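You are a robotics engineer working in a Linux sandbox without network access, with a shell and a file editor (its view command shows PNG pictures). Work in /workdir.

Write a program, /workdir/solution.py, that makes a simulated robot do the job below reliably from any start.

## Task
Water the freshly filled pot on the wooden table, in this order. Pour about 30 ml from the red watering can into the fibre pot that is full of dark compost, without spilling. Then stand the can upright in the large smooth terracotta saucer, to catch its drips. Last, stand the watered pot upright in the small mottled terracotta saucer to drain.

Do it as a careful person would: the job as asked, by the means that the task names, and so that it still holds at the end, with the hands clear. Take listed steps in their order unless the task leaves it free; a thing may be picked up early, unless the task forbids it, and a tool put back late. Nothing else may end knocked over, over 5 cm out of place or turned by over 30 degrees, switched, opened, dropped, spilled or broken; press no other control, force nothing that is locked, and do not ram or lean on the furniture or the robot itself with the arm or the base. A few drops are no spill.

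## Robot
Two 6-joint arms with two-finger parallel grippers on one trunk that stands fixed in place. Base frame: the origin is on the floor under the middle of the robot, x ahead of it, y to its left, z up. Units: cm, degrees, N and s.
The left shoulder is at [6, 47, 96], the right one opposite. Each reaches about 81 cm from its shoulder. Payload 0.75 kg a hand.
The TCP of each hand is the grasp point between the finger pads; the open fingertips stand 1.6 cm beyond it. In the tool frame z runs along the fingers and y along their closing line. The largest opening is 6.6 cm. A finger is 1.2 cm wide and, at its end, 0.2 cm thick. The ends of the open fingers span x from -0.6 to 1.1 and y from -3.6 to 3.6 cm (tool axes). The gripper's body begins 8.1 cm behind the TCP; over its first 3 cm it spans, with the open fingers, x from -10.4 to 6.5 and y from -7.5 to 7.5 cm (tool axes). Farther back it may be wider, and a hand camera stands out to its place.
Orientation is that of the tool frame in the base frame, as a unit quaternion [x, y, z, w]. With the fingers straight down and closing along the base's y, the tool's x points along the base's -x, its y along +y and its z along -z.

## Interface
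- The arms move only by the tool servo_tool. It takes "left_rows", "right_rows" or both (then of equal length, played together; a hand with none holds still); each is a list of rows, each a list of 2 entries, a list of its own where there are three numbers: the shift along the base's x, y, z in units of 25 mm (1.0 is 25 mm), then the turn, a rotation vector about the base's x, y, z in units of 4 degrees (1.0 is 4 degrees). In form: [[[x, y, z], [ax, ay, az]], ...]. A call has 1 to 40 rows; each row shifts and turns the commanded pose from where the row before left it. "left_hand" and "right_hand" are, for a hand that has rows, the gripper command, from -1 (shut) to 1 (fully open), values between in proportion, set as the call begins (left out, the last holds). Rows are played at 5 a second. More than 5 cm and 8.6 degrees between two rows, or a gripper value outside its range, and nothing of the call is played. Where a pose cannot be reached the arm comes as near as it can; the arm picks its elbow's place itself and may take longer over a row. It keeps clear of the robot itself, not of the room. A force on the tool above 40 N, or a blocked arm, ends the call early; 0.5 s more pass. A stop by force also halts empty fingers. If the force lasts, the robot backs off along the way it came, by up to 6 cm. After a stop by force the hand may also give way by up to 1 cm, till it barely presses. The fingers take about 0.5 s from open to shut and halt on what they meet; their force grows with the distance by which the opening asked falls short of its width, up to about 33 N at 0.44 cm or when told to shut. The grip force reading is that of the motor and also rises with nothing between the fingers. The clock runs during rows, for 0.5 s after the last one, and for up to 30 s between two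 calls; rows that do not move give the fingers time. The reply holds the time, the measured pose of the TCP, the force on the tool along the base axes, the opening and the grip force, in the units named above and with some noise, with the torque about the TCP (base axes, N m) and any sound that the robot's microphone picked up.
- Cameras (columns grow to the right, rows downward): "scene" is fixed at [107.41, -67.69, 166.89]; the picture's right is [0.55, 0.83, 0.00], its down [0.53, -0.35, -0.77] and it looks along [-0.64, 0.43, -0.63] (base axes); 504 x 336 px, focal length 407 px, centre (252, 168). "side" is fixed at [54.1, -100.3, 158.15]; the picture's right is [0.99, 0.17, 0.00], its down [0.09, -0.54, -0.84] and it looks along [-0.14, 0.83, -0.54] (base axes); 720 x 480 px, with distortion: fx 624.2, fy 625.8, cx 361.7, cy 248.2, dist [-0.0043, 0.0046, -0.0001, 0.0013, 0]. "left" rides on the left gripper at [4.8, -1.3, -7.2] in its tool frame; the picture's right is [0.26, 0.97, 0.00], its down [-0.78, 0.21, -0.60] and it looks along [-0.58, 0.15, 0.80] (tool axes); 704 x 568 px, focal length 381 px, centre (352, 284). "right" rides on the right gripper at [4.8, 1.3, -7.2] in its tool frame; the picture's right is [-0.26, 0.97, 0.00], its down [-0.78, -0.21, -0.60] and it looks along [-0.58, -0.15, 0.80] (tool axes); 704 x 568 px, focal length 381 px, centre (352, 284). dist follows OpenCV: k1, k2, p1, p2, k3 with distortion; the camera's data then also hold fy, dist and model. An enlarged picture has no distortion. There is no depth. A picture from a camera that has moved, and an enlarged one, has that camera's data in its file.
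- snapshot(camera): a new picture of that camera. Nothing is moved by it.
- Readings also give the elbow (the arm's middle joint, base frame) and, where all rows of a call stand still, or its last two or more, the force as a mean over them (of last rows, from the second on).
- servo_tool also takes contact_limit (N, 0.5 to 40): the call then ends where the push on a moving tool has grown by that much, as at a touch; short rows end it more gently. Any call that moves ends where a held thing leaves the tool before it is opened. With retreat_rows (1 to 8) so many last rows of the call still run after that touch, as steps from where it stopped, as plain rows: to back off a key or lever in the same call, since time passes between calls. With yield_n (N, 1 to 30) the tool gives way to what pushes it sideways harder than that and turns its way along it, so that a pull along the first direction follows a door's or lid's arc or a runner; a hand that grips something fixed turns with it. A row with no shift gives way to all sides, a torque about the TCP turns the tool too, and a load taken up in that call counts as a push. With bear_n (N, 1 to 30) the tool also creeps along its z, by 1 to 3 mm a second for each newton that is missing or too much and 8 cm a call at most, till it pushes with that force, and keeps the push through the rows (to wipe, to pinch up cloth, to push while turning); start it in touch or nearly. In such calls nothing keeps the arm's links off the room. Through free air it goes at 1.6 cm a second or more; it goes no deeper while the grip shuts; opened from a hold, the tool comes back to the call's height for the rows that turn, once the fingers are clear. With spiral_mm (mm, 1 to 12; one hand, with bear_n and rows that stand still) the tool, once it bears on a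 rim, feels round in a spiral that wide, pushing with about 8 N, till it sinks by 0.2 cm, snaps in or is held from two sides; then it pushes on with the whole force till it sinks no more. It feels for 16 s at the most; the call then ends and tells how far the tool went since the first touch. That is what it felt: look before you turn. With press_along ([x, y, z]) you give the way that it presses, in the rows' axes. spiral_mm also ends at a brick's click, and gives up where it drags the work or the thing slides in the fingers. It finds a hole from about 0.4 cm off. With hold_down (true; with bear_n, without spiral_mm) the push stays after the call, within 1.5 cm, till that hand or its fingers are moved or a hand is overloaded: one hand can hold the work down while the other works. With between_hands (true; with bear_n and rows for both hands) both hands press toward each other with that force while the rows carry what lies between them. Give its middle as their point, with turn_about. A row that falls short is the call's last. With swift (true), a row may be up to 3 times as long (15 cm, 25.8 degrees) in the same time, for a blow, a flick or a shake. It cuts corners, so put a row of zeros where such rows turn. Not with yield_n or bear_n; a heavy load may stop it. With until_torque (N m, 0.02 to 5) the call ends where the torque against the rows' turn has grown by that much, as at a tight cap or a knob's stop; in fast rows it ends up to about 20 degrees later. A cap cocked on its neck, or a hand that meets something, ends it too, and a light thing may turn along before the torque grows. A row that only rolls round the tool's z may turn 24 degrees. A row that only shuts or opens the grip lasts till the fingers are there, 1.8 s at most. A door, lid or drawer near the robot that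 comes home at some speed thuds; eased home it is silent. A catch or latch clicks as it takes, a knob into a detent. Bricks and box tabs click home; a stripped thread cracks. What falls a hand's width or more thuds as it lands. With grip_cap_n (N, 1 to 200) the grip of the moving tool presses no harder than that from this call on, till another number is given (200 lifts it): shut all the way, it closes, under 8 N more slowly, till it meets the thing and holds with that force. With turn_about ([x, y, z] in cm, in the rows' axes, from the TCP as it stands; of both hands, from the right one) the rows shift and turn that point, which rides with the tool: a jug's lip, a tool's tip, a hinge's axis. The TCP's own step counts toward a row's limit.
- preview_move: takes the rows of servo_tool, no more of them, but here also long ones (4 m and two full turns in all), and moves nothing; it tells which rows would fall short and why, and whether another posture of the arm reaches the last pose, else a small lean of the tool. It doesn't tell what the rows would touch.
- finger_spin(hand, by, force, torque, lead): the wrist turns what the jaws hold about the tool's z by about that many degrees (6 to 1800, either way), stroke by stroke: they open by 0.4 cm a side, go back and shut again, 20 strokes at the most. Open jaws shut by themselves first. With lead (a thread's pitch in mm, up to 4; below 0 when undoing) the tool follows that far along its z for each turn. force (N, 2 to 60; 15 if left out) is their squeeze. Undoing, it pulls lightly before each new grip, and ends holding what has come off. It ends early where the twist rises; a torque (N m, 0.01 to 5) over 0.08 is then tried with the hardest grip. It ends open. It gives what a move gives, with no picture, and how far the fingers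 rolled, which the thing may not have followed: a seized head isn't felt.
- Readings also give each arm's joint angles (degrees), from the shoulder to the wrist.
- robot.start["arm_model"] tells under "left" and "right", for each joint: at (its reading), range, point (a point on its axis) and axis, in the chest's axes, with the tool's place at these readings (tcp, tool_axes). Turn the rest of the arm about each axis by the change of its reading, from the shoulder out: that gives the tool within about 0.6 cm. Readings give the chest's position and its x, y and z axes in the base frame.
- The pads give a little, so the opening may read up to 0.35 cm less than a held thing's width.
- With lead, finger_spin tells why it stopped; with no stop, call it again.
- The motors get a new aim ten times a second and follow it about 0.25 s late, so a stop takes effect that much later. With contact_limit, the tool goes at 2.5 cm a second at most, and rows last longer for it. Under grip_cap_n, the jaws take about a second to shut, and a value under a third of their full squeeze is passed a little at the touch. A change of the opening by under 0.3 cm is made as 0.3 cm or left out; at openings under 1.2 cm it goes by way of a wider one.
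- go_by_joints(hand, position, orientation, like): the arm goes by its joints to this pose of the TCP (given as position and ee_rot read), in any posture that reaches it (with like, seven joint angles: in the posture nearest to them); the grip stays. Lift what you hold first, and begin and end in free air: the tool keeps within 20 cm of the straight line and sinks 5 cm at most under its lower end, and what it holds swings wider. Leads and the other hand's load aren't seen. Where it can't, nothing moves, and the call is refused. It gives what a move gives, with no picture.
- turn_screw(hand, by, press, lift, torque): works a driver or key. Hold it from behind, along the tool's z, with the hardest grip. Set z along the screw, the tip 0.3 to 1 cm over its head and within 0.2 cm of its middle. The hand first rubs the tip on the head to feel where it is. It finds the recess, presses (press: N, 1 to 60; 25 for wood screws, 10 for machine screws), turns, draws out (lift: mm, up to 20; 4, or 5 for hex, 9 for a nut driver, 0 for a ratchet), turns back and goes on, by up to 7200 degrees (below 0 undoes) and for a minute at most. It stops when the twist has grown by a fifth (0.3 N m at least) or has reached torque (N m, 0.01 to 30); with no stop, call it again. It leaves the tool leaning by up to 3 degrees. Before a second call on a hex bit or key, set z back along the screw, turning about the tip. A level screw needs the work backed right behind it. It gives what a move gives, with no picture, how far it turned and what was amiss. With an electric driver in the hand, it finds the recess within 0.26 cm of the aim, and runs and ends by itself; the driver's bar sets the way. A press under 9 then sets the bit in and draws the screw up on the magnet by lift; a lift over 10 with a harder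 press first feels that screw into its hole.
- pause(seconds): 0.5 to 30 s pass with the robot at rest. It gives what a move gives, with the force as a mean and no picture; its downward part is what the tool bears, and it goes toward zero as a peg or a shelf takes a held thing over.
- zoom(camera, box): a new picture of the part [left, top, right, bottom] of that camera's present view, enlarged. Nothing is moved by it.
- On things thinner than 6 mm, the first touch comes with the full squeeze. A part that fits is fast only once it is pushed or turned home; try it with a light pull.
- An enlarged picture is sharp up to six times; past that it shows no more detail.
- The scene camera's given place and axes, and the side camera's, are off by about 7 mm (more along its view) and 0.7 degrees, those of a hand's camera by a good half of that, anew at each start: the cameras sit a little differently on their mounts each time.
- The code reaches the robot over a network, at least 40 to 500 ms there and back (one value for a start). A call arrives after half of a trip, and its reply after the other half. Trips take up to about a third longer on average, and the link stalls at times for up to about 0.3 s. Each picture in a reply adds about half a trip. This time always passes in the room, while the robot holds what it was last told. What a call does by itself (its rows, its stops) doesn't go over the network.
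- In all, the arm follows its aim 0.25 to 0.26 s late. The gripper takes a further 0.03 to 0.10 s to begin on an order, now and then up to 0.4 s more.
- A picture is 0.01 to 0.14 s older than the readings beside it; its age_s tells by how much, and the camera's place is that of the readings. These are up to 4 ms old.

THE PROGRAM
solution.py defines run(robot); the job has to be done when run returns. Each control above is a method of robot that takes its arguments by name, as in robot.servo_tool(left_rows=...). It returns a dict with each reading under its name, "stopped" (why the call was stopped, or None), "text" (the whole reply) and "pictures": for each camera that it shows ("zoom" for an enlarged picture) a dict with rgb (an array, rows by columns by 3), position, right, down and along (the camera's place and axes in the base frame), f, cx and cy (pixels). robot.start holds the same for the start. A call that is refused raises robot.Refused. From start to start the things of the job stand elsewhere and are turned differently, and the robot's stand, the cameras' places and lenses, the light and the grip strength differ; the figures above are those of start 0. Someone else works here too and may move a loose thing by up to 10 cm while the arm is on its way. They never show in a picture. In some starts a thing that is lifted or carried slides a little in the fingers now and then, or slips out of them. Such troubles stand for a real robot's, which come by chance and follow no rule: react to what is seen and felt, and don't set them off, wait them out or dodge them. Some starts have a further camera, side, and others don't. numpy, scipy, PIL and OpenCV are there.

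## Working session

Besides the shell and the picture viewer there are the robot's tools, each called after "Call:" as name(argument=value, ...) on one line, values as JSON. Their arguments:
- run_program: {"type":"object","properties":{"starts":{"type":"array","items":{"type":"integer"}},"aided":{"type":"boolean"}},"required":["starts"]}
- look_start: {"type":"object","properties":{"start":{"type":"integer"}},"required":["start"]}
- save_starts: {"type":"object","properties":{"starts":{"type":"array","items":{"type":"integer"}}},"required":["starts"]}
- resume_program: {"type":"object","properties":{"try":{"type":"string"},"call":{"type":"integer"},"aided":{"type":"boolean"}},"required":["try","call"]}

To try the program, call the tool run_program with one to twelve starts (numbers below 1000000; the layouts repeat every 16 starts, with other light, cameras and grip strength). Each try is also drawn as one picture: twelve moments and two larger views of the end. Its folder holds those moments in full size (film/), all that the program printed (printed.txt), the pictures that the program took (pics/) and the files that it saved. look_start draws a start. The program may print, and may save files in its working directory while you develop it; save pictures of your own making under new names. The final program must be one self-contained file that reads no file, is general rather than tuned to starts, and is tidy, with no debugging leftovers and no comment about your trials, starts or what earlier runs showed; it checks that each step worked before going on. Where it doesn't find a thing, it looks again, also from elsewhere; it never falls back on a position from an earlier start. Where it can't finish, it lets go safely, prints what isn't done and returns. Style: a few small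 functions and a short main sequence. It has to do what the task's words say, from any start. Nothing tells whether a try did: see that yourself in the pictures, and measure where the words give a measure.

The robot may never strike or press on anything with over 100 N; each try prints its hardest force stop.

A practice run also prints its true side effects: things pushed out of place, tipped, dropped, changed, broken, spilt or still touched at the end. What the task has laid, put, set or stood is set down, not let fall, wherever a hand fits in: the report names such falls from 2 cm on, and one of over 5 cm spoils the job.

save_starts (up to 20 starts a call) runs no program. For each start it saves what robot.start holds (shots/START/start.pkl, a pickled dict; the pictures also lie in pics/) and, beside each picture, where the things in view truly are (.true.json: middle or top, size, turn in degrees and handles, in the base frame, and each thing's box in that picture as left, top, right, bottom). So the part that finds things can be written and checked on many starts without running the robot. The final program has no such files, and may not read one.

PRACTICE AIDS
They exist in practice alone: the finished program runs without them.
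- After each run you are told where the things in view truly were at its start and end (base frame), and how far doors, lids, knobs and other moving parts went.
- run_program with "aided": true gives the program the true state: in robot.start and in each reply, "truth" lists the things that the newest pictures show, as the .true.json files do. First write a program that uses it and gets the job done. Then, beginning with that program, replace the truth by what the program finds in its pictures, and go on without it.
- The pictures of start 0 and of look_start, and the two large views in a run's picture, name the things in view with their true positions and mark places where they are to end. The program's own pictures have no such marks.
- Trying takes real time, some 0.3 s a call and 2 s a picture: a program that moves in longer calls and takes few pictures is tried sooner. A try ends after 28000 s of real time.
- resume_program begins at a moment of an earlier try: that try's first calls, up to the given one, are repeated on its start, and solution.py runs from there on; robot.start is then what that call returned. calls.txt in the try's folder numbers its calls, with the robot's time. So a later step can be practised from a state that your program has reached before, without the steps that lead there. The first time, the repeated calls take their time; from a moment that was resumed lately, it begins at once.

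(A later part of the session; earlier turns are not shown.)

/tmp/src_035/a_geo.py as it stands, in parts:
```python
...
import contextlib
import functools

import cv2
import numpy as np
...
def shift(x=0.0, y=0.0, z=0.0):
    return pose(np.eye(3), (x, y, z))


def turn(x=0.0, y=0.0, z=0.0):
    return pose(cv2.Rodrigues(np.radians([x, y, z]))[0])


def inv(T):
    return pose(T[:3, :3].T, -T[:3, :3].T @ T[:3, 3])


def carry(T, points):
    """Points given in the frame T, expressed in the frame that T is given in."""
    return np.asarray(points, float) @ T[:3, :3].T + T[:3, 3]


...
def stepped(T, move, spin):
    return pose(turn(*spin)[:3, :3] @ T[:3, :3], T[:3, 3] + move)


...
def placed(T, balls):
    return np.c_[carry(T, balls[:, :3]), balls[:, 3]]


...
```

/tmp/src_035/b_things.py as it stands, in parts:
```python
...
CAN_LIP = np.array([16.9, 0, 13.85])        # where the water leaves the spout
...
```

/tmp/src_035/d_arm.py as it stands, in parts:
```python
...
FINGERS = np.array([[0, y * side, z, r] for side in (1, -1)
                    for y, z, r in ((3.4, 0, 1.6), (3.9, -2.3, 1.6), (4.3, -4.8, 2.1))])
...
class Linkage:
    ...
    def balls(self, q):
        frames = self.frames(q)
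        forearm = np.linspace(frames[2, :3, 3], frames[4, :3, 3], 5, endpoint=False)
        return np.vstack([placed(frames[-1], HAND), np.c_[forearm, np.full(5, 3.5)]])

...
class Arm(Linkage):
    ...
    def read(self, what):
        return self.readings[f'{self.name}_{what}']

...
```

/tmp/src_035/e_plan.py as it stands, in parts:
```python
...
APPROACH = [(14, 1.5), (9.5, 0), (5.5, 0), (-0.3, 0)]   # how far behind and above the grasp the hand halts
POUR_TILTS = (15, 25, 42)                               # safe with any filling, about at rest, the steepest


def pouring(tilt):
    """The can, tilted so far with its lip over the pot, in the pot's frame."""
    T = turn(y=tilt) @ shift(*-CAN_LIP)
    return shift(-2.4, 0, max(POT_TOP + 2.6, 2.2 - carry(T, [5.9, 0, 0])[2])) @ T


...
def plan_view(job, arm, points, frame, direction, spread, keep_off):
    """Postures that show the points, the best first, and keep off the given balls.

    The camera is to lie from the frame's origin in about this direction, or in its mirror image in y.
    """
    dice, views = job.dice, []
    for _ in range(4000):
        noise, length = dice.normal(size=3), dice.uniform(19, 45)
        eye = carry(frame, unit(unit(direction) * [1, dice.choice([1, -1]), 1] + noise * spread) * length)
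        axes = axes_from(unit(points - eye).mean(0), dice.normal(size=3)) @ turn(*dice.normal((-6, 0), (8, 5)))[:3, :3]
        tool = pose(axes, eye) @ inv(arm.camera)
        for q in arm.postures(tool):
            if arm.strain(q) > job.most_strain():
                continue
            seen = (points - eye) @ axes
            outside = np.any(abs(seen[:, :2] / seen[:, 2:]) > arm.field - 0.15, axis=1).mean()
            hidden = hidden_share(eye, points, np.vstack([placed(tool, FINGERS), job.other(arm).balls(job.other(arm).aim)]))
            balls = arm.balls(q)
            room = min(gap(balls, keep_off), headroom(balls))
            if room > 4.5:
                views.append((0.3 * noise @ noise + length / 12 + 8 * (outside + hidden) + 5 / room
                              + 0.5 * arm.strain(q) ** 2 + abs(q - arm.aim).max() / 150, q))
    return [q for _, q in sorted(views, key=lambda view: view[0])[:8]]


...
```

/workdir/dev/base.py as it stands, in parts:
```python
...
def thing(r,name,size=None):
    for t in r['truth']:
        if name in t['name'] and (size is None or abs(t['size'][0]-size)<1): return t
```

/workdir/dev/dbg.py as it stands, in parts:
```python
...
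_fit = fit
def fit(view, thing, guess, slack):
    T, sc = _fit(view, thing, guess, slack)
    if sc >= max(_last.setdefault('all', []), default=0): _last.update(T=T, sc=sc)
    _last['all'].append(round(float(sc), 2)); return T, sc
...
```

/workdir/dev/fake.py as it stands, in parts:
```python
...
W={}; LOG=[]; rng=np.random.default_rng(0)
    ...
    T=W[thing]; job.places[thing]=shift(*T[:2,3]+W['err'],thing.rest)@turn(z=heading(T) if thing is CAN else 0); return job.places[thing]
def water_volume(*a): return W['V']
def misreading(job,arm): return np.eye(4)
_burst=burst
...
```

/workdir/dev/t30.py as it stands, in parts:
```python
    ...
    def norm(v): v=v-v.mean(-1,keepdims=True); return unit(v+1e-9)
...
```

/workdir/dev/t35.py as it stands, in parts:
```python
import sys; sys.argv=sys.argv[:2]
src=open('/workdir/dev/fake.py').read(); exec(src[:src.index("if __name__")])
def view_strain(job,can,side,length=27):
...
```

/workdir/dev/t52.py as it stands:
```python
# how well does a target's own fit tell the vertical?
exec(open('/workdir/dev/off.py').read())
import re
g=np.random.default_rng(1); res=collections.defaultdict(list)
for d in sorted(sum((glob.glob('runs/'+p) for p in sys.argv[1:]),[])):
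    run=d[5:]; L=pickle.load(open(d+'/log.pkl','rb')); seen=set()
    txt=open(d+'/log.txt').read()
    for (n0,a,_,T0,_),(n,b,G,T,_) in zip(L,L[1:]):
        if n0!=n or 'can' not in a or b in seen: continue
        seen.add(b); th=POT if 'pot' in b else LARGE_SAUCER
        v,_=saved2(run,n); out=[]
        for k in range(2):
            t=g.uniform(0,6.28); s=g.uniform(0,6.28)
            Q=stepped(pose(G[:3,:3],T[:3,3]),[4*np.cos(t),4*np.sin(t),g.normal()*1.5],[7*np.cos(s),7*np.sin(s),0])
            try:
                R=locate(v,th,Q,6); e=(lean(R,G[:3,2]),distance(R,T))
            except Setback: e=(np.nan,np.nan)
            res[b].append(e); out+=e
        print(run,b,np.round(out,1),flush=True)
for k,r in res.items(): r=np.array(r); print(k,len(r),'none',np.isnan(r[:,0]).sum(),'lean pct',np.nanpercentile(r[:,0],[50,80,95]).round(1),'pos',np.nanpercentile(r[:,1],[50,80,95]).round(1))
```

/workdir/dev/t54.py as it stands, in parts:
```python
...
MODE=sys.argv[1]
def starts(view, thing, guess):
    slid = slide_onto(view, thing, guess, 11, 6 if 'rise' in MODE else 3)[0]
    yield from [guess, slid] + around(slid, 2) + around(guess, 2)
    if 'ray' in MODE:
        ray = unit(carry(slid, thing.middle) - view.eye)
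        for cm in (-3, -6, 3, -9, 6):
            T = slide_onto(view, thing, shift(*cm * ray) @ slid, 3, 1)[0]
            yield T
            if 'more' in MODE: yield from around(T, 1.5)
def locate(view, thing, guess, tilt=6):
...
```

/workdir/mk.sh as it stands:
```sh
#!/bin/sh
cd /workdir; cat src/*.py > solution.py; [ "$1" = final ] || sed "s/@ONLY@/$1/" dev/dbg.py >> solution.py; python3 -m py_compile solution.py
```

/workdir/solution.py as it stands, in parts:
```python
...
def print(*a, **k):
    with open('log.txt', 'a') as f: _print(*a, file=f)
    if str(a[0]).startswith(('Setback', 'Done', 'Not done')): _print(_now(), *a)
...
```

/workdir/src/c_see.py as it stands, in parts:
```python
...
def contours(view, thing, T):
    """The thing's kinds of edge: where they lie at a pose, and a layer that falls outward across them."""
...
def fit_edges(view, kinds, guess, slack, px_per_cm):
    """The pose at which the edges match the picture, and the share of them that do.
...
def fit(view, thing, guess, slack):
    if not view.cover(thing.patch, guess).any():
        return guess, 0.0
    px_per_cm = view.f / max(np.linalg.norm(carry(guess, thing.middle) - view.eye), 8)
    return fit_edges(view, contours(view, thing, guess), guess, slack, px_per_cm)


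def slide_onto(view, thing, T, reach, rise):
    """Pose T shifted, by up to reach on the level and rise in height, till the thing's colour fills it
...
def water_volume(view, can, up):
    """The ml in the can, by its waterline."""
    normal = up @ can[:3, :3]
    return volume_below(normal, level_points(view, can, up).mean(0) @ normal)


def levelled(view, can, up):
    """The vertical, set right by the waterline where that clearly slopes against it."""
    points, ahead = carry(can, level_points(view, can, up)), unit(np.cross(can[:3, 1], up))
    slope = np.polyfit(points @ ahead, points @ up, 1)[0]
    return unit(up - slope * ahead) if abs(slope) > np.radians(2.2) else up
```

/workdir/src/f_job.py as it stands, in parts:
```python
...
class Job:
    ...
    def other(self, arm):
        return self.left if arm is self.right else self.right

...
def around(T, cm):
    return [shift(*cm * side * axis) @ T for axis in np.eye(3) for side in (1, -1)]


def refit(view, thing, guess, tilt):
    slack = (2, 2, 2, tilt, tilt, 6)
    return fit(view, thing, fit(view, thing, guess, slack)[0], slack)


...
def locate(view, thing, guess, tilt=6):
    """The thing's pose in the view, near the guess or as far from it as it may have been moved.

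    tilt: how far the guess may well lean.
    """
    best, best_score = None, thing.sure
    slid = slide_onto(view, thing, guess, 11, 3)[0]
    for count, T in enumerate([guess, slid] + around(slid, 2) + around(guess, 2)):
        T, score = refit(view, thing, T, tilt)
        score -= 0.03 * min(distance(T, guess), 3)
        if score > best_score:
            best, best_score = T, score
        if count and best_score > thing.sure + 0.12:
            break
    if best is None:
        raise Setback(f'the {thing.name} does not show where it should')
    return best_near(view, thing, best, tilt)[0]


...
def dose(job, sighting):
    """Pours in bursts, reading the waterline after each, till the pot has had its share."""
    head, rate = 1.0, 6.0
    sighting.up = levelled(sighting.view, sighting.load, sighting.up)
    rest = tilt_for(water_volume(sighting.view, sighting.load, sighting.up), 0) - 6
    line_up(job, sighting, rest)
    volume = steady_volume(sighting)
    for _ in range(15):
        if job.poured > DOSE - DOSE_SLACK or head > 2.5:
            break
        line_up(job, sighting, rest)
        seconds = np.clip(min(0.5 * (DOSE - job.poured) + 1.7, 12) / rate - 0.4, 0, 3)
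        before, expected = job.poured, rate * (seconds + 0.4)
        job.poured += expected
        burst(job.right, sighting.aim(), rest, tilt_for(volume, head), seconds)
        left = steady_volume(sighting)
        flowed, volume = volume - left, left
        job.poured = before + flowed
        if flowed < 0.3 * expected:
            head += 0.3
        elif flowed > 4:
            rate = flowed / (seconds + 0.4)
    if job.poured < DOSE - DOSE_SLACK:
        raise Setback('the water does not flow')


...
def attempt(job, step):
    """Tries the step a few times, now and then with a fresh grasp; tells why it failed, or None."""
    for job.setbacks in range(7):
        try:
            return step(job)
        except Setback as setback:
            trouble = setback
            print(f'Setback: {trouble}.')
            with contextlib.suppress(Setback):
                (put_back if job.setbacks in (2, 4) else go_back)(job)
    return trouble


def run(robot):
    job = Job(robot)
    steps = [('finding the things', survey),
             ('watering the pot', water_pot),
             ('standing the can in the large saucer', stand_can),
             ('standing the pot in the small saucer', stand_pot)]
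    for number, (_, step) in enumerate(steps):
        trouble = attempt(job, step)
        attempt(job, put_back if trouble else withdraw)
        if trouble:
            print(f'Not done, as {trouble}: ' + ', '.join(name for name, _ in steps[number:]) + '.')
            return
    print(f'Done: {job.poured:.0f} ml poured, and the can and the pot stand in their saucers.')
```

```bash
cd /workdir; python3 - <<'EOF'
s=open('dev/t54.py').read()
s=s.replace("""    if 'ray' in MODE:""","""    if 'turn' in MODE:
        mid = shift(*thing.middle)
        for spin in np.vstack([np.eye(3), -np.eye(3)]) * 11:
            T = stepped(slid @ mid, 0, spin) @ inv(mid)
            yield slide_onto(view, thing, T, 3, 3)[0] if 'slide' in MODE else T
    if 'dice' in MODE:
        mid = shift(*thing.middle); dice=np.random.default_rng(0)
        for _ in range(14):
            T = stepped(slid @ mid, 0, dice.normal(size=3) * 8) @ inv(mid)
            yield slide_onto(view, thing, T, 3, 3)[0]
    if 'ray' in MODE:""")
open('dev/t54.py','w').write(s)
EOF
(python3 dev/t54.py turn > /tmp/a.txt &  python3 dev/t54.py turnslide > /tmp/b.txt; wait; python3 dev/t54.py dice > /tmp/c.txt & python3 dev/t54.py turnslideray > /tmp/d.txt; wait); cat /tmp/a.txt /tmp/b.txt /tmp/c.txt /tmp/d.txt
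```

```text
037_start203 32 none
037_start203 37 none
037_start203 42 none
036_start189 84 none
036_start189 89 none
035_start203 30 0.91 [-3.1 -3.2  0.7 -6.   8.4  1.9] depth 0.5
turn 72 none 11 wrong 0 t 74
037_start203 32 none
037_start203 37 none
037_start203 42 0.90 [-2.9 -2.2  2.  -9.   8.4  4.3] depth -0.8
036_start189 84 0.99 [  0.9  -2.7   4.1  -4.5   6.6 -14.3] depth -0.8
036_start189 89 0.99 [  0.6  -3.7   3.4  -5.    5.6 -15.8] depth 0.5
035_start203 30 none
turnslide 72 none 4 wrong 0 t 74
037_start203 32 none
037_start203 37 none
037_start203 42 none
036_start189 84 none
036_start189 89 none
035_start203 30 none
dice 72 none 6 wrong 0 t 101
037_start203 32 none
037_start203 37 0.91 [-1.6 -1.3  0.  -9.7  7.   6.1] depth 0.2
037_start203 42 0.90 [-2.9 -2.2  2.  -9.   8.4  4.3] depth -0.8
036_start189 84 0.99 [  0.9  -2.7   4.1  -4.5   6.6 -14.3] depth -0.8
036_start189 89 0.99 [  0.6  -3.7   3.4  -5.    5.6 -15.8] depth 0.5
035_start203 30 0.91 [-3.1 -3.2  0.7 -6.   8.4  1.9] depth 0.5
turnslideray 72 none 3 wrong 0 t 95
```

```bash
cd /workdir; python3 - <<'EOF'
s=open('dev/t54.py').read()
s=s.replace("""    if 'turn' in MODE:""","""    if 'wide' in MODE:
        ppc = view.f / np.linalg.norm(carry(guess, thing.middle) - view.eye)
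        for k in ((2, 3, 4) if 'one' not in MODE else (2.5,)):
            for T in [slid, guess] + (around(slid, 2) if 'one' in MODE else []):
                yield fit_edges(view, contours(view, thing, T), T, (3, 3, 3, 10, 10, 10), k * ppc)[0]
    if 'turn' in MODE:""",1)
open('dev/t54.py','w').write(s)
EOF
(python3 dev/t54.py wide > /tmp/a.txt &  python3 dev/t54.py wideone > /tmp/b.txt; wait); cat /tmp/a.txt /tmp/b.txt
```

```text
037_start203 32 0.88 [-1.7 -1.6  0.9 -9.7  8.   5.6] depth -0.2
037_start203 37 0.91 [-1.6 -1.3  0.  -9.7  7.   6.1] depth 0.2
037_start203 42 0.90 [-2.9 -2.2  2.  -9.   8.4  4.3] depth -0.8
036_start189 84 none
036_start189 89 0.99 [  0.6  -3.7   3.4  -5.    5.6 -15.8] depth 0.5
035_start203 30 0.91 [-3.1 -3.2  0.7 -6.   8.4  1.9] depth 0.5
wide 72 none 4 wrong 0 t 97
037_start203 32 0.88 [-1.7 -1.6  0.9 -9.7  8.   5.6] depth -0.2
037_start203 37 0.91 [-1.6 -1.3  0.  -9.7  7.   6.1] depth 0.2
037_start203 42 0.90 [-2.9 -2.2  2.  -9.   8.4  4.3] depth -0.8
036_start189 84 0.99 [  0.9  -2.7   4.1  -4.5   6.6 -14.3] depth -0.8
036_start189 89 0.99 [  0.6  -3.7   3.4  -5.    5.6 -15.8] depth 0.5
035_start203 30 0.91 [-3.1 -3.2  0.7 -6.   8.4  1.9] depth 0.5
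wideone 72 none 2 wrong 0 t 104
```

```bash
cd /workdir; cp -r src /tmp/src_037; python3 - <<'EOF'
def sub(f, a, b):
    s=open(f).read(); assert s.count(a)==1,(f,a,s.count(a)); open(f,'w').write(s.replace(a,b))
sub('src/c_see.py','''def fit(view, thing, guess, slack):
''','''def fit(view, thing, guess, slack, widen=1.0):
''')
sub('src/c_see.py','guess), guess, slack, px_per_cm)','guess), guess, slack, widen * px_per_cm)')
sub('src/f_job.py','''def refit(view, thing, guess, tilt):
    slack = (2, 2, 2, tilt, tilt, 6)
    return fit(view, thing, fit(view, thing, guess, slack)[0], slack)
''','''def refit(view, thing, guess, tilt, widen=1.0):
    """Two fits in turn; the first may look farther afield."""
    slack = np.array([2, 2, 2, tilt, tilt, 6])
    return fit(view, thing, fit(view, thing, guess, widen * slack, widen)[0], slack)
''')
sub('src/f_job.py','''    for count, T in enumerate([guess, slid] + around(slid, 2) + around(guess, 2)):
        T, score = refit(view, thing, T, tilt)
''','''    starts = [guess, slid] + around(slid, 2) + around(guess, 2)
    for count, (widen, T) in enumerate(itertools.product((1, 2.5), starts)):
        T, score = refit(view, thing, T, tilt, widen)
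''')
sub('src/a_geo.py','import functools\n','import functools\nimport itertools\n')
s=open('dev/t54.py').read()
a=s.index('def starts'); b=s.index('t0=time')
s=s[:a]+"_l=locate\ndef locate(v,th,G):\n    T=_l(v,th,G); return T,fit(v,th,T,(.01,)*6)[1]\n"+s[b:]
open('dev/t55.py','w').write(s)
sub('dev/dbg.py','''def fit(view, thing, guess, slack):
    T, sc = _fit(view, thing, guess, slack)''','''def fit(view, thing, guess, slack, *a):
    T, sc = _fit(view, thing, guess, slack, *a)''')
EOF
(python3 dev/t55.py new > /tmp/a.txt &  python3 dev/t51.py /workdir/src '035_start19*' > /tmp/b.txt; wait); cat /tmp/a.txt /tmp/b.txt;  (python3 dev/t51.py /tmp/src_037 '035_start19*' > /tmp/b.txt & python3 dev/t52.py '035*' '037*' | tail -2; wait);  cat /tmp/b.txt
```

```text
037_start203 32 0.88 [-1.7 -1.6  0.9 -9.7  8.   5.6] depth -0.2
037_start203 37 0.91 [-1.6 -1.3  0.  -9.7  7.   6.1] depth 0.2
037_start203 42 0.90 [-2.9 -2.2  2.  -9.   8.4  4.3] depth -0.8
036_start189 84 0.99 [  0.9  -2.7   4.1  -4.5   6.6 -14.3] depth -0.8
036_start189 89 0.99 [  0.6  -3.7   3.4  -5.    5.6 -15.8] depth 0.5
035_start203 30 0.91 [-3.1 -3.2  0.7 -6.   8.4  1.9] depth 0.5
new 72 none 4 wrong 0 t 93
035_start192 63 small saucer 9 3.3
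035_start193 67 small saucer 9 2.3
('large saucer', 2) 6 none 0 wrong 0 median 0.01
('large saucer', 5) 6 none 0 wrong 0 median 0.01
('large saucer', 9) 6 none 0 wrong 0 median 0.01
('small saucer', 2) 10 none 0 wrong 0 median 0.01
('small saucer', 5) 10 none 0 wrong 0 median 0.01
('small saucer', 9) 10 none 0 wrong 2 median 0.04
filled pot 36 none 0 lean pct [1.  5.3 7.1] pos [0.  0.  0.1]
large saucer 36 none 0 lean pct [0.9 5.8 8. ] pos [0.  0.  0.1]
035_start192 63 small saucer 9 3.3
035_start193 67 small saucer 9 2.3
('large saucer', 2) 6 none 0 wrong 0 median 0.01
('large saucer', 5) 6 none 0 wrong 0 median 0.01
('large saucer', 9) 6 none 0 wrong 0 median 0.01
('small saucer', 2) 10 none 0 wrong 0 median 0.01
('small saucer', 5) 10 none 0 wrong 0 median 0.01
('small saucer', 9) 10 none 0 wrong 2 median 0.04
```

```bash
cd /workdir; ./mk.sh blind
```

```text
(no output)
```

Call:
run_program(starts=[208,211,215])

```text
start 208: the program ran to its end; ended at 312 s after 219 calls; force stops 0; side effects: none; picture: runs/038_start208/film.png
truly, at the start (base frame, cm): small watering can middle [66.8, -15.3, 93.3], turned -114.0 degrees; filled fibre pot middle [58.7, 10.4, 89.5], turned 136.0 degrees; plant saucer middle [46.1, -28.2, 86.4], turned -178.0 degrees; plant saucer middle [58.6, 27.7, 86.0], turned -180.0 degrees; plant mister trigger middle [47.3, -84.5, 103.0], turned to -0.0 degrees (shut 0.0, open 20.0); plant mister middle [50.0, -83.0, 96.2], turned 30.0 degrees; wooden plant label middle [47.9, 24.6, 85.7], turned 165.0 degrees; wooden plant label middle [48.0, 24.6, 85.5], turned 165.0 degrees; wooden plant label middle [47.9, 24.6, 85.3], turned 165.0 degrees; wooden plant label middle [47.9, 24.6, 85.1], turned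 166.0 degrees; wooden pot tamper middle [47.0, 40.0, 88.3], turned 90.0 degrees
truly, at the end (base frame, cm): small watering can middle [46.3, -24.1, 94.1], turned -88.0 degrees; filled fibre pot middle [58.8, 27.7, 88.5], turned 151.0 degrees; plant saucer middle [46.1, -28.2, 86.4], turned -178.0 degrees; plant saucer middle [58.6, 27.7, 86.0], turned -180.0 degrees; wooden pot tamper middle [47.0, 40.0, 88.3], turned 90.0 degrees; empty fibre pot middle [47.5, 50.0, 87.9], turned 150.0 degrees; wooden plant label middle [47.9, 24.6, 85.7], turned 165.0 degrees; lid middle [61.5, 57.5, 90.6], turned 90.0 degrees; steel seed scoop middle [65.5, 38.5, 85.4], turned -5.0 degrees
truly, parts that move: plant mister trigger turns from 0 (shut) to 20 (open) degrees: -0 at the start, -0 to -0 on the way, -0 at the end
 312.4 Done: 28 ml poured, and the can and the pot stand in their saucers.

start 211: the program ran to its end; ended at 308 s after 198 calls; force stops 0; side effects: none; picture: runs/038_start211/film.png
truly, at the start (base frame, cm): small watering can middle [62.0, -25.3, 93.3], turned 90.0 degrees; filled fibre pot middle [58.7, 5.4, 89.5], turned 136.0 degrees; plant saucer middle [46.9, -25.2, 86.4], turned 77.0 degrees; plant saucer middle [61.5, 24.6, 86.0], turned 8.0 degrees; plant mister trigger middle [47.3, -89.5, 103.0], turned to -0.0 degrees (shut 0.0, open 20.0); wooden plant label middle [47.9, 19.6, 85.7], turned 165.0 degrees; wooden plant label middle [48.0, 19.6, 85.5], turned 165.0 degrees; wooden plant label middle [47.9, 19.6, 85.3], turned 165.0 degrees; wooden plant label middle [47.9, 19.6, 85.1], turned 166.0 degrees; plant mister middle [50.0, -88.0, 96.2], turned 30.0 degrees; wooden pot tamper middle [47.0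, 35.0, 88.3], turned 90.0 degrees; bamboo tray middle [61.6, 5.4, 86.1], turned 92.0 degrees
truly, at the end (base frame, cm): small watering can middle [51.1, -26.0, 94.1], turned 170.0 degrees; filled fibre pot middle [61.3, 24.7, 88.5], turned 166.0 degrees; plant saucer middle [46.9, -25.2, 86.4], turned 77.0 degrees; plant saucer middle [61.5, 24.6, 86.0], turned 8.0 degrees; wooden pot tamper middle [47.0, 35.0, 88.3], turned 90.0 degrees; empty fibre pot middle [47.5, 45.0, 87.9], turned 150.0 degrees; kitchen roll middle [51.0, 61.0, 96.5], turned 90.0 degrees; wooden plant label middle [47.9, 19.6, 85.7], turned 165.0 degrees; wooden plant label middle [48.0, 19.6, 85.5], turned 165.0 degrees; lid middle [61.5, 52.5, 90.6], turned 90.0 degrees; jar of coriander seed middle [61.5, 52.5, 87.9], turned 90.0 degrees; steel seed scoop middle [65.5, 33.5, 85.4], turned -5.0 degrees
truly, parts that move: plant mister trigger turns from 0 (shut) to 20 (open) degrees: -0 at the start, -0 to -0 on the way, -0 at the end
 308.0 Done: 28 ml poured, and the can and the pot stand in their saucers.

start 215: the program ran to its end; ended at 308 s after 199 calls; force stops 0; side effects: none; picture: runs/038_start215/film.png
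truly, at the start (base frame, cm): small watering can middle [57.0, -20.3, 93.3], turned 90.0 degrees; filled fibre pot middle [53.7, 10.4, 89.5], turned 136.0 degrees; plant saucer middle [41.8, -17.6, 86.4], turned -83.0 degrees; plant saucer middle [61.6, 30.6, 86.0], turned -95.0 degrees; plant mister trigger middle [42.3, -84.5, 103.0], turned to -0.0 degrees (shut 0.0, open 20.0); wooden plant label middle [42.9, 24.6, 85.7], turned 165.0 degrees; wooden plant label middle [43.0, 24.6, 85.5], turned 165.0 degrees; wooden plant label middle [42.9, 24.6, 85.3], turned 165.0 degrees; wooden plant label middle [42.9, 24.6, 85.1], turned 166.0 degrees; plant mister middle [45.0, -83.0, 96.2], turned 30.0 degrees; wooden pot tamper middle [42.0, 40.0, 88.3], turned 90.0 degrees; bamboo tray middle [56.6, 10.4, 86.1], turned 92.0 degrees; empty fibre pot middle [42.5, 50.0, 87.9], turned 150.0 degrees
truly, at the end (base frame, cm): small watering can middle [45.2, -20.3, 94.1], turned 144.0 degrees; filled fibre pot middle [61.4, 30.6, 88.5], turned 151.0 degrees; plant saucer middle [41.8, -17.6, 86.4], turned -83.0 degrees; plant saucer middle [61.6, 30.6, 86.0], turned -95.0 degrees; wooden pot tamper middle [42.0, 40.0, 88.3], turned 90.0 degrees; empty fibre pot middle [42.5, 50.0, 87.9], turned 150.0 degrees; wooden plant label middle [42.9, 24.6, 85.7], turned 165.0 degrees; wooden plant label middle [43.0, 24.6, 85.5], turned 165.0 degrees; wooden plant label middle [42.9, 24.6, 85.3], turned 165.0 degrees; wooden plant label middle [42.9, 24.6, 85.1], turned 166.0 degrees; kitchen roll middle [46.0, 66.0, 96.5], turned 90.0 degrees; lid middle [56.5, 57.5, 90.6], turned 90.0 degrees; steel seed scoop middle [60.5, 38.5, 85.4], turned -5.0 degrees; jar of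 coriander seed middle [56.5, 57.5, 87.9], turned 90.0 degrees; empty fibre pot middle [66.5, -35.0, 87.9], turned 130.0 degrees
truly, parts that move: plant mister trigger turns from 0 (shut) to 20 (open) degrees: -0 at the start, -0 to -0 on the way, -0 at the end
 308.0 Done: 30 ml poured, and the can and the pot stand in their saucers.
```

```bash
cd /workdir; ./mk.sh final; python3 - <<'EOF'
import ast,re,collections
s=open('solution.py').read(); t=ast.parse(s)
words=collections.Counter(re.findall(r'[A-Za-z_][A-Za-z_0-9]*',s))
names=set()
for n in ast.walk(t):
    if isinstance(n,(ast.FunctionDef,ast.ClassDef)): names.add(n.name)
    if isinstance(n,ast.Name) and isinstance(n.ctx,ast.Store): names.add(n.id)
    if isinstance(n,ast.Attribute) and isinstance(n.ctx,ast.Store): names.add(n.attr)
    if isinstance(n,ast.arg): names.add(n.arg)
print('used once',[n for n in names if words[n]<2])
for f in ast.walk(t):
    if isinstance(f,ast.FunctionDef):
        st={n.id for n in ast.walk(f) if isinstance(n,ast.Name) and isinstance(n.ctx,ast.Store)}|{a.arg for a in f.args.args}
        ld={n.id for n in ast.walk(f) if isinstance(n,ast.Name) and isinstance(n.ctx,ast.Load)}
        if st-ld-{'_','self'}: print(f.name,st-ld)
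        if f.end_lineno-f.lineno>20: print('long',f.name,f.end_lineno-f.lineno+1)
for i,l in enumerate(s.split('\n'),1):
    if len(l)>120: print(i,len(l),l)
print(len(s.split('\n')))
EOF
python3 -m pyflakes solution.py; python3 -m pycodestyle --max-line-length=120 solution.py; grep -n -B3 '^# -----' solution.py | head -80
```

```text
used once ['run']
long slide_onto 23
long plan_view 23
long dose 24
398 122         level, height = (np.arange(-int(limit / step), int(limit / step) + 1) * step for limit in (span, min(span, rise)))
533 122         self.upper, self.fore, self.hand = np.linalg.norm(np.diff([shoulder, elbow, wrist, model['tcp']], axis=0), axis=1)
862 124             hidden = hidden_share(eye, points, np.vstack([placed(tool, FINGERS), job.other(arm).balls(job.other(arm).aim)]))
1347
30-    """A step did not work; it may be tried again."""
31-
32-
33:# ---------------------------------------------------------------- geometry
--
111-    return (np.linalg.norm(a[:, None, :3] - b[:, :3], axis=2) - a[:, None, 3] - b[:, 3]).min()
112-
113-
114:# ---------------------------------------------------------------- shapes of the things
--
202-FINGER_END = np.array([[1.15, 4.05, 0.0], [0.82, 3.3, 1.6], [-0.16, 3.27, 1.6], [-0.5, 3.27, 0.0]])
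203-
204-
205:# ---------------------------------------------------------------- seeing
--
440-    return stepped(held, 0, (0, min(60 - lean(held, -UP), 0), 0))
441-
442-
443:# ---------------------------------------------------------------- the water in the can
--
507-    return unit(up - slope * ahead) if abs(slope) > np.radians(2.2) else up
508-
509-
510:# ---------------------------------------------------------------- the arms
--
710-        return view
711-
712-
713:# ---------------------------------------------------------------- planning
--
888-    raise Setback(f'there is no clear way for the {arm.name} arm')
889-
890-
891:# ---------------------------------------------------------------- finding things
--
1003-    return job.places[thing]
1004-
1005-
1006:# ---------------------------------------------------------------- handling things
--
1143-    arm.move(goal, arm.hold, step=0.8)
1144-
1145-
1146:# ---------------------------------------------------------------- the steps
python3.13: No module named pyflakes
python3.13: No module named pycodestyle
```

```bash
cd /workdir; python3 - <<'EOF'
def sub(f, a, b):
    s=open(f).read(); assert s.count(a)==1,(f,a,s.count(a)); open(f,'w').write(s.replace(a,b))
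sub('src/c_see.py','''        level, height = (np.arange(-int(limit / step), int(limit / step) + 1) * step for limit in (span, min(span, rise)))
''','''        level, height = (step * np.arange(-count, count + 1) for count in np.int32([span / step, min(span, rise) / step]))
''') if 0 else None
sub('src/c_see.py','''        level, height = (np.arange(-int(limit / step), int(limit / step) + 1) * step for limit in (span, min(span, rise)))
''','''        level, height = (step * np.arange(-n, n + 1) for n in (int(span / step), int(min(span, rise) / step)))
''')
sub('src/d_arm.py','''        self.upper, self.fore, self.hand = np.linalg.norm(np.diff([shoulder, elbow, wrist, model['tcp']], axis=0), axis=1)
''','''        links = np.diff([shoulder, elbow, wrist, model['tcp']], axis=0)
        self.upper, self.fore, self.hand = np.linalg.norm(links, axis=1)
''')
sub('src/e_plan.py','''    dice, views = job.dice, []
''','''    dice, views, in_the_way = job.dice, [], job.other(arm).balls(job.other(arm).aim)
''')
sub('src/e_plan.py','''np.vstack([placed(tool, FINGERS), job.other(arm).balls(job.other(arm).aim)]))''','''np.vstack([placed(tool, FINGERS), in_the_way]))''')
sub('src/e_plan.py','''POUR_TILTS = (15, 25, 42)                               # safe with any filling, about at rest, the steepest
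''','''POUR_TILTS = (15, 25, 42)                               # safe with any filling, about at rest, the steepest
THROW = 2.4                                             # how far the stream carries beyond the lip
''')
sub('src/e_plan.py','''    """The can, tilted so far with its lip over the pot, in the pot's frame."""
    T = turn(y=tilt) @ shift(*-CAN_LIP)
    return shift(-2.4, 0,''','''    """The can, tilted so far, aimed at the pot's middle and clear of its rim and tray; in the pot's frame."""
    T = turn(y=tilt) @ shift(*-CAN_LIP)
    return shift(-THROW, 0,''')
sub('src/f_job.py','''    """Pours in bursts, reading the waterline after each, till the pot has had its share."""
''','''    """Pours in ever shorter bursts, reading the waterline after each, till the pot has had its share.

    head: how far the water stands above the lip in a burst; rate: the ml a second that this is expected to give.
    """
''')
sub('src/a_geo.py','''    """A step did not work; it may be tried again."""
''','''    """A step did not work; it may be tried again."""


FAILURES = (Setback, ValueError, cv2.error)     # the last two come of a picture that the fits can make no sense of
''')
sub('src/f_job.py','''        except Setback as setback:
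            trouble = setback
            print(f'Setback: {trouble}.')
            with contextlib.suppress(Setback):
''','''        except FAILURES as setback:
            trouble = setback
            print(f'Setback: {trouble}.')
            with contextlib.suppress(*FAILURES):
''')
sub('src/f_job.py','''            print(f'Not done, as {trouble}: ' + ', '.join(name for name, _ in steps[number:]) + '.')
''','''            undone = ', '.join(name for name, _ in steps[number:])
            print(f'Not done, as {trouble}: {undone}. About {job.poured:.0f} ml were poured.')
''')
s=open('dev/fake.py').read()
if 'def levelled' not in s: open('dev/fake.py','w').write(s.replace("def water_volume(*a): return W['V']","def water_volume(*a): return W['V']\ndef levelled(view, can, up): return up"))
EOF
./mk.sh; timeout 550 python3 dev/fake.py "range(4)" 2>&1 | tail -12
```

```text
0 Done: 30 ml poured, and the can and the pot stand in their saucers.
      calls 71 jumps 26 3s
1 Done: 30 ml poured, and the can and the pot stand in their saucers.
      calls 71 jumps 26 5s
2 Done: 30 ml poured, and the can and the pot stand in their saucers.
      calls 75 jumps 29 4s
3 Done: 30 ml poured, and the can and the pot stand in their saucers.
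      calls 77 jumps 33 4s
```

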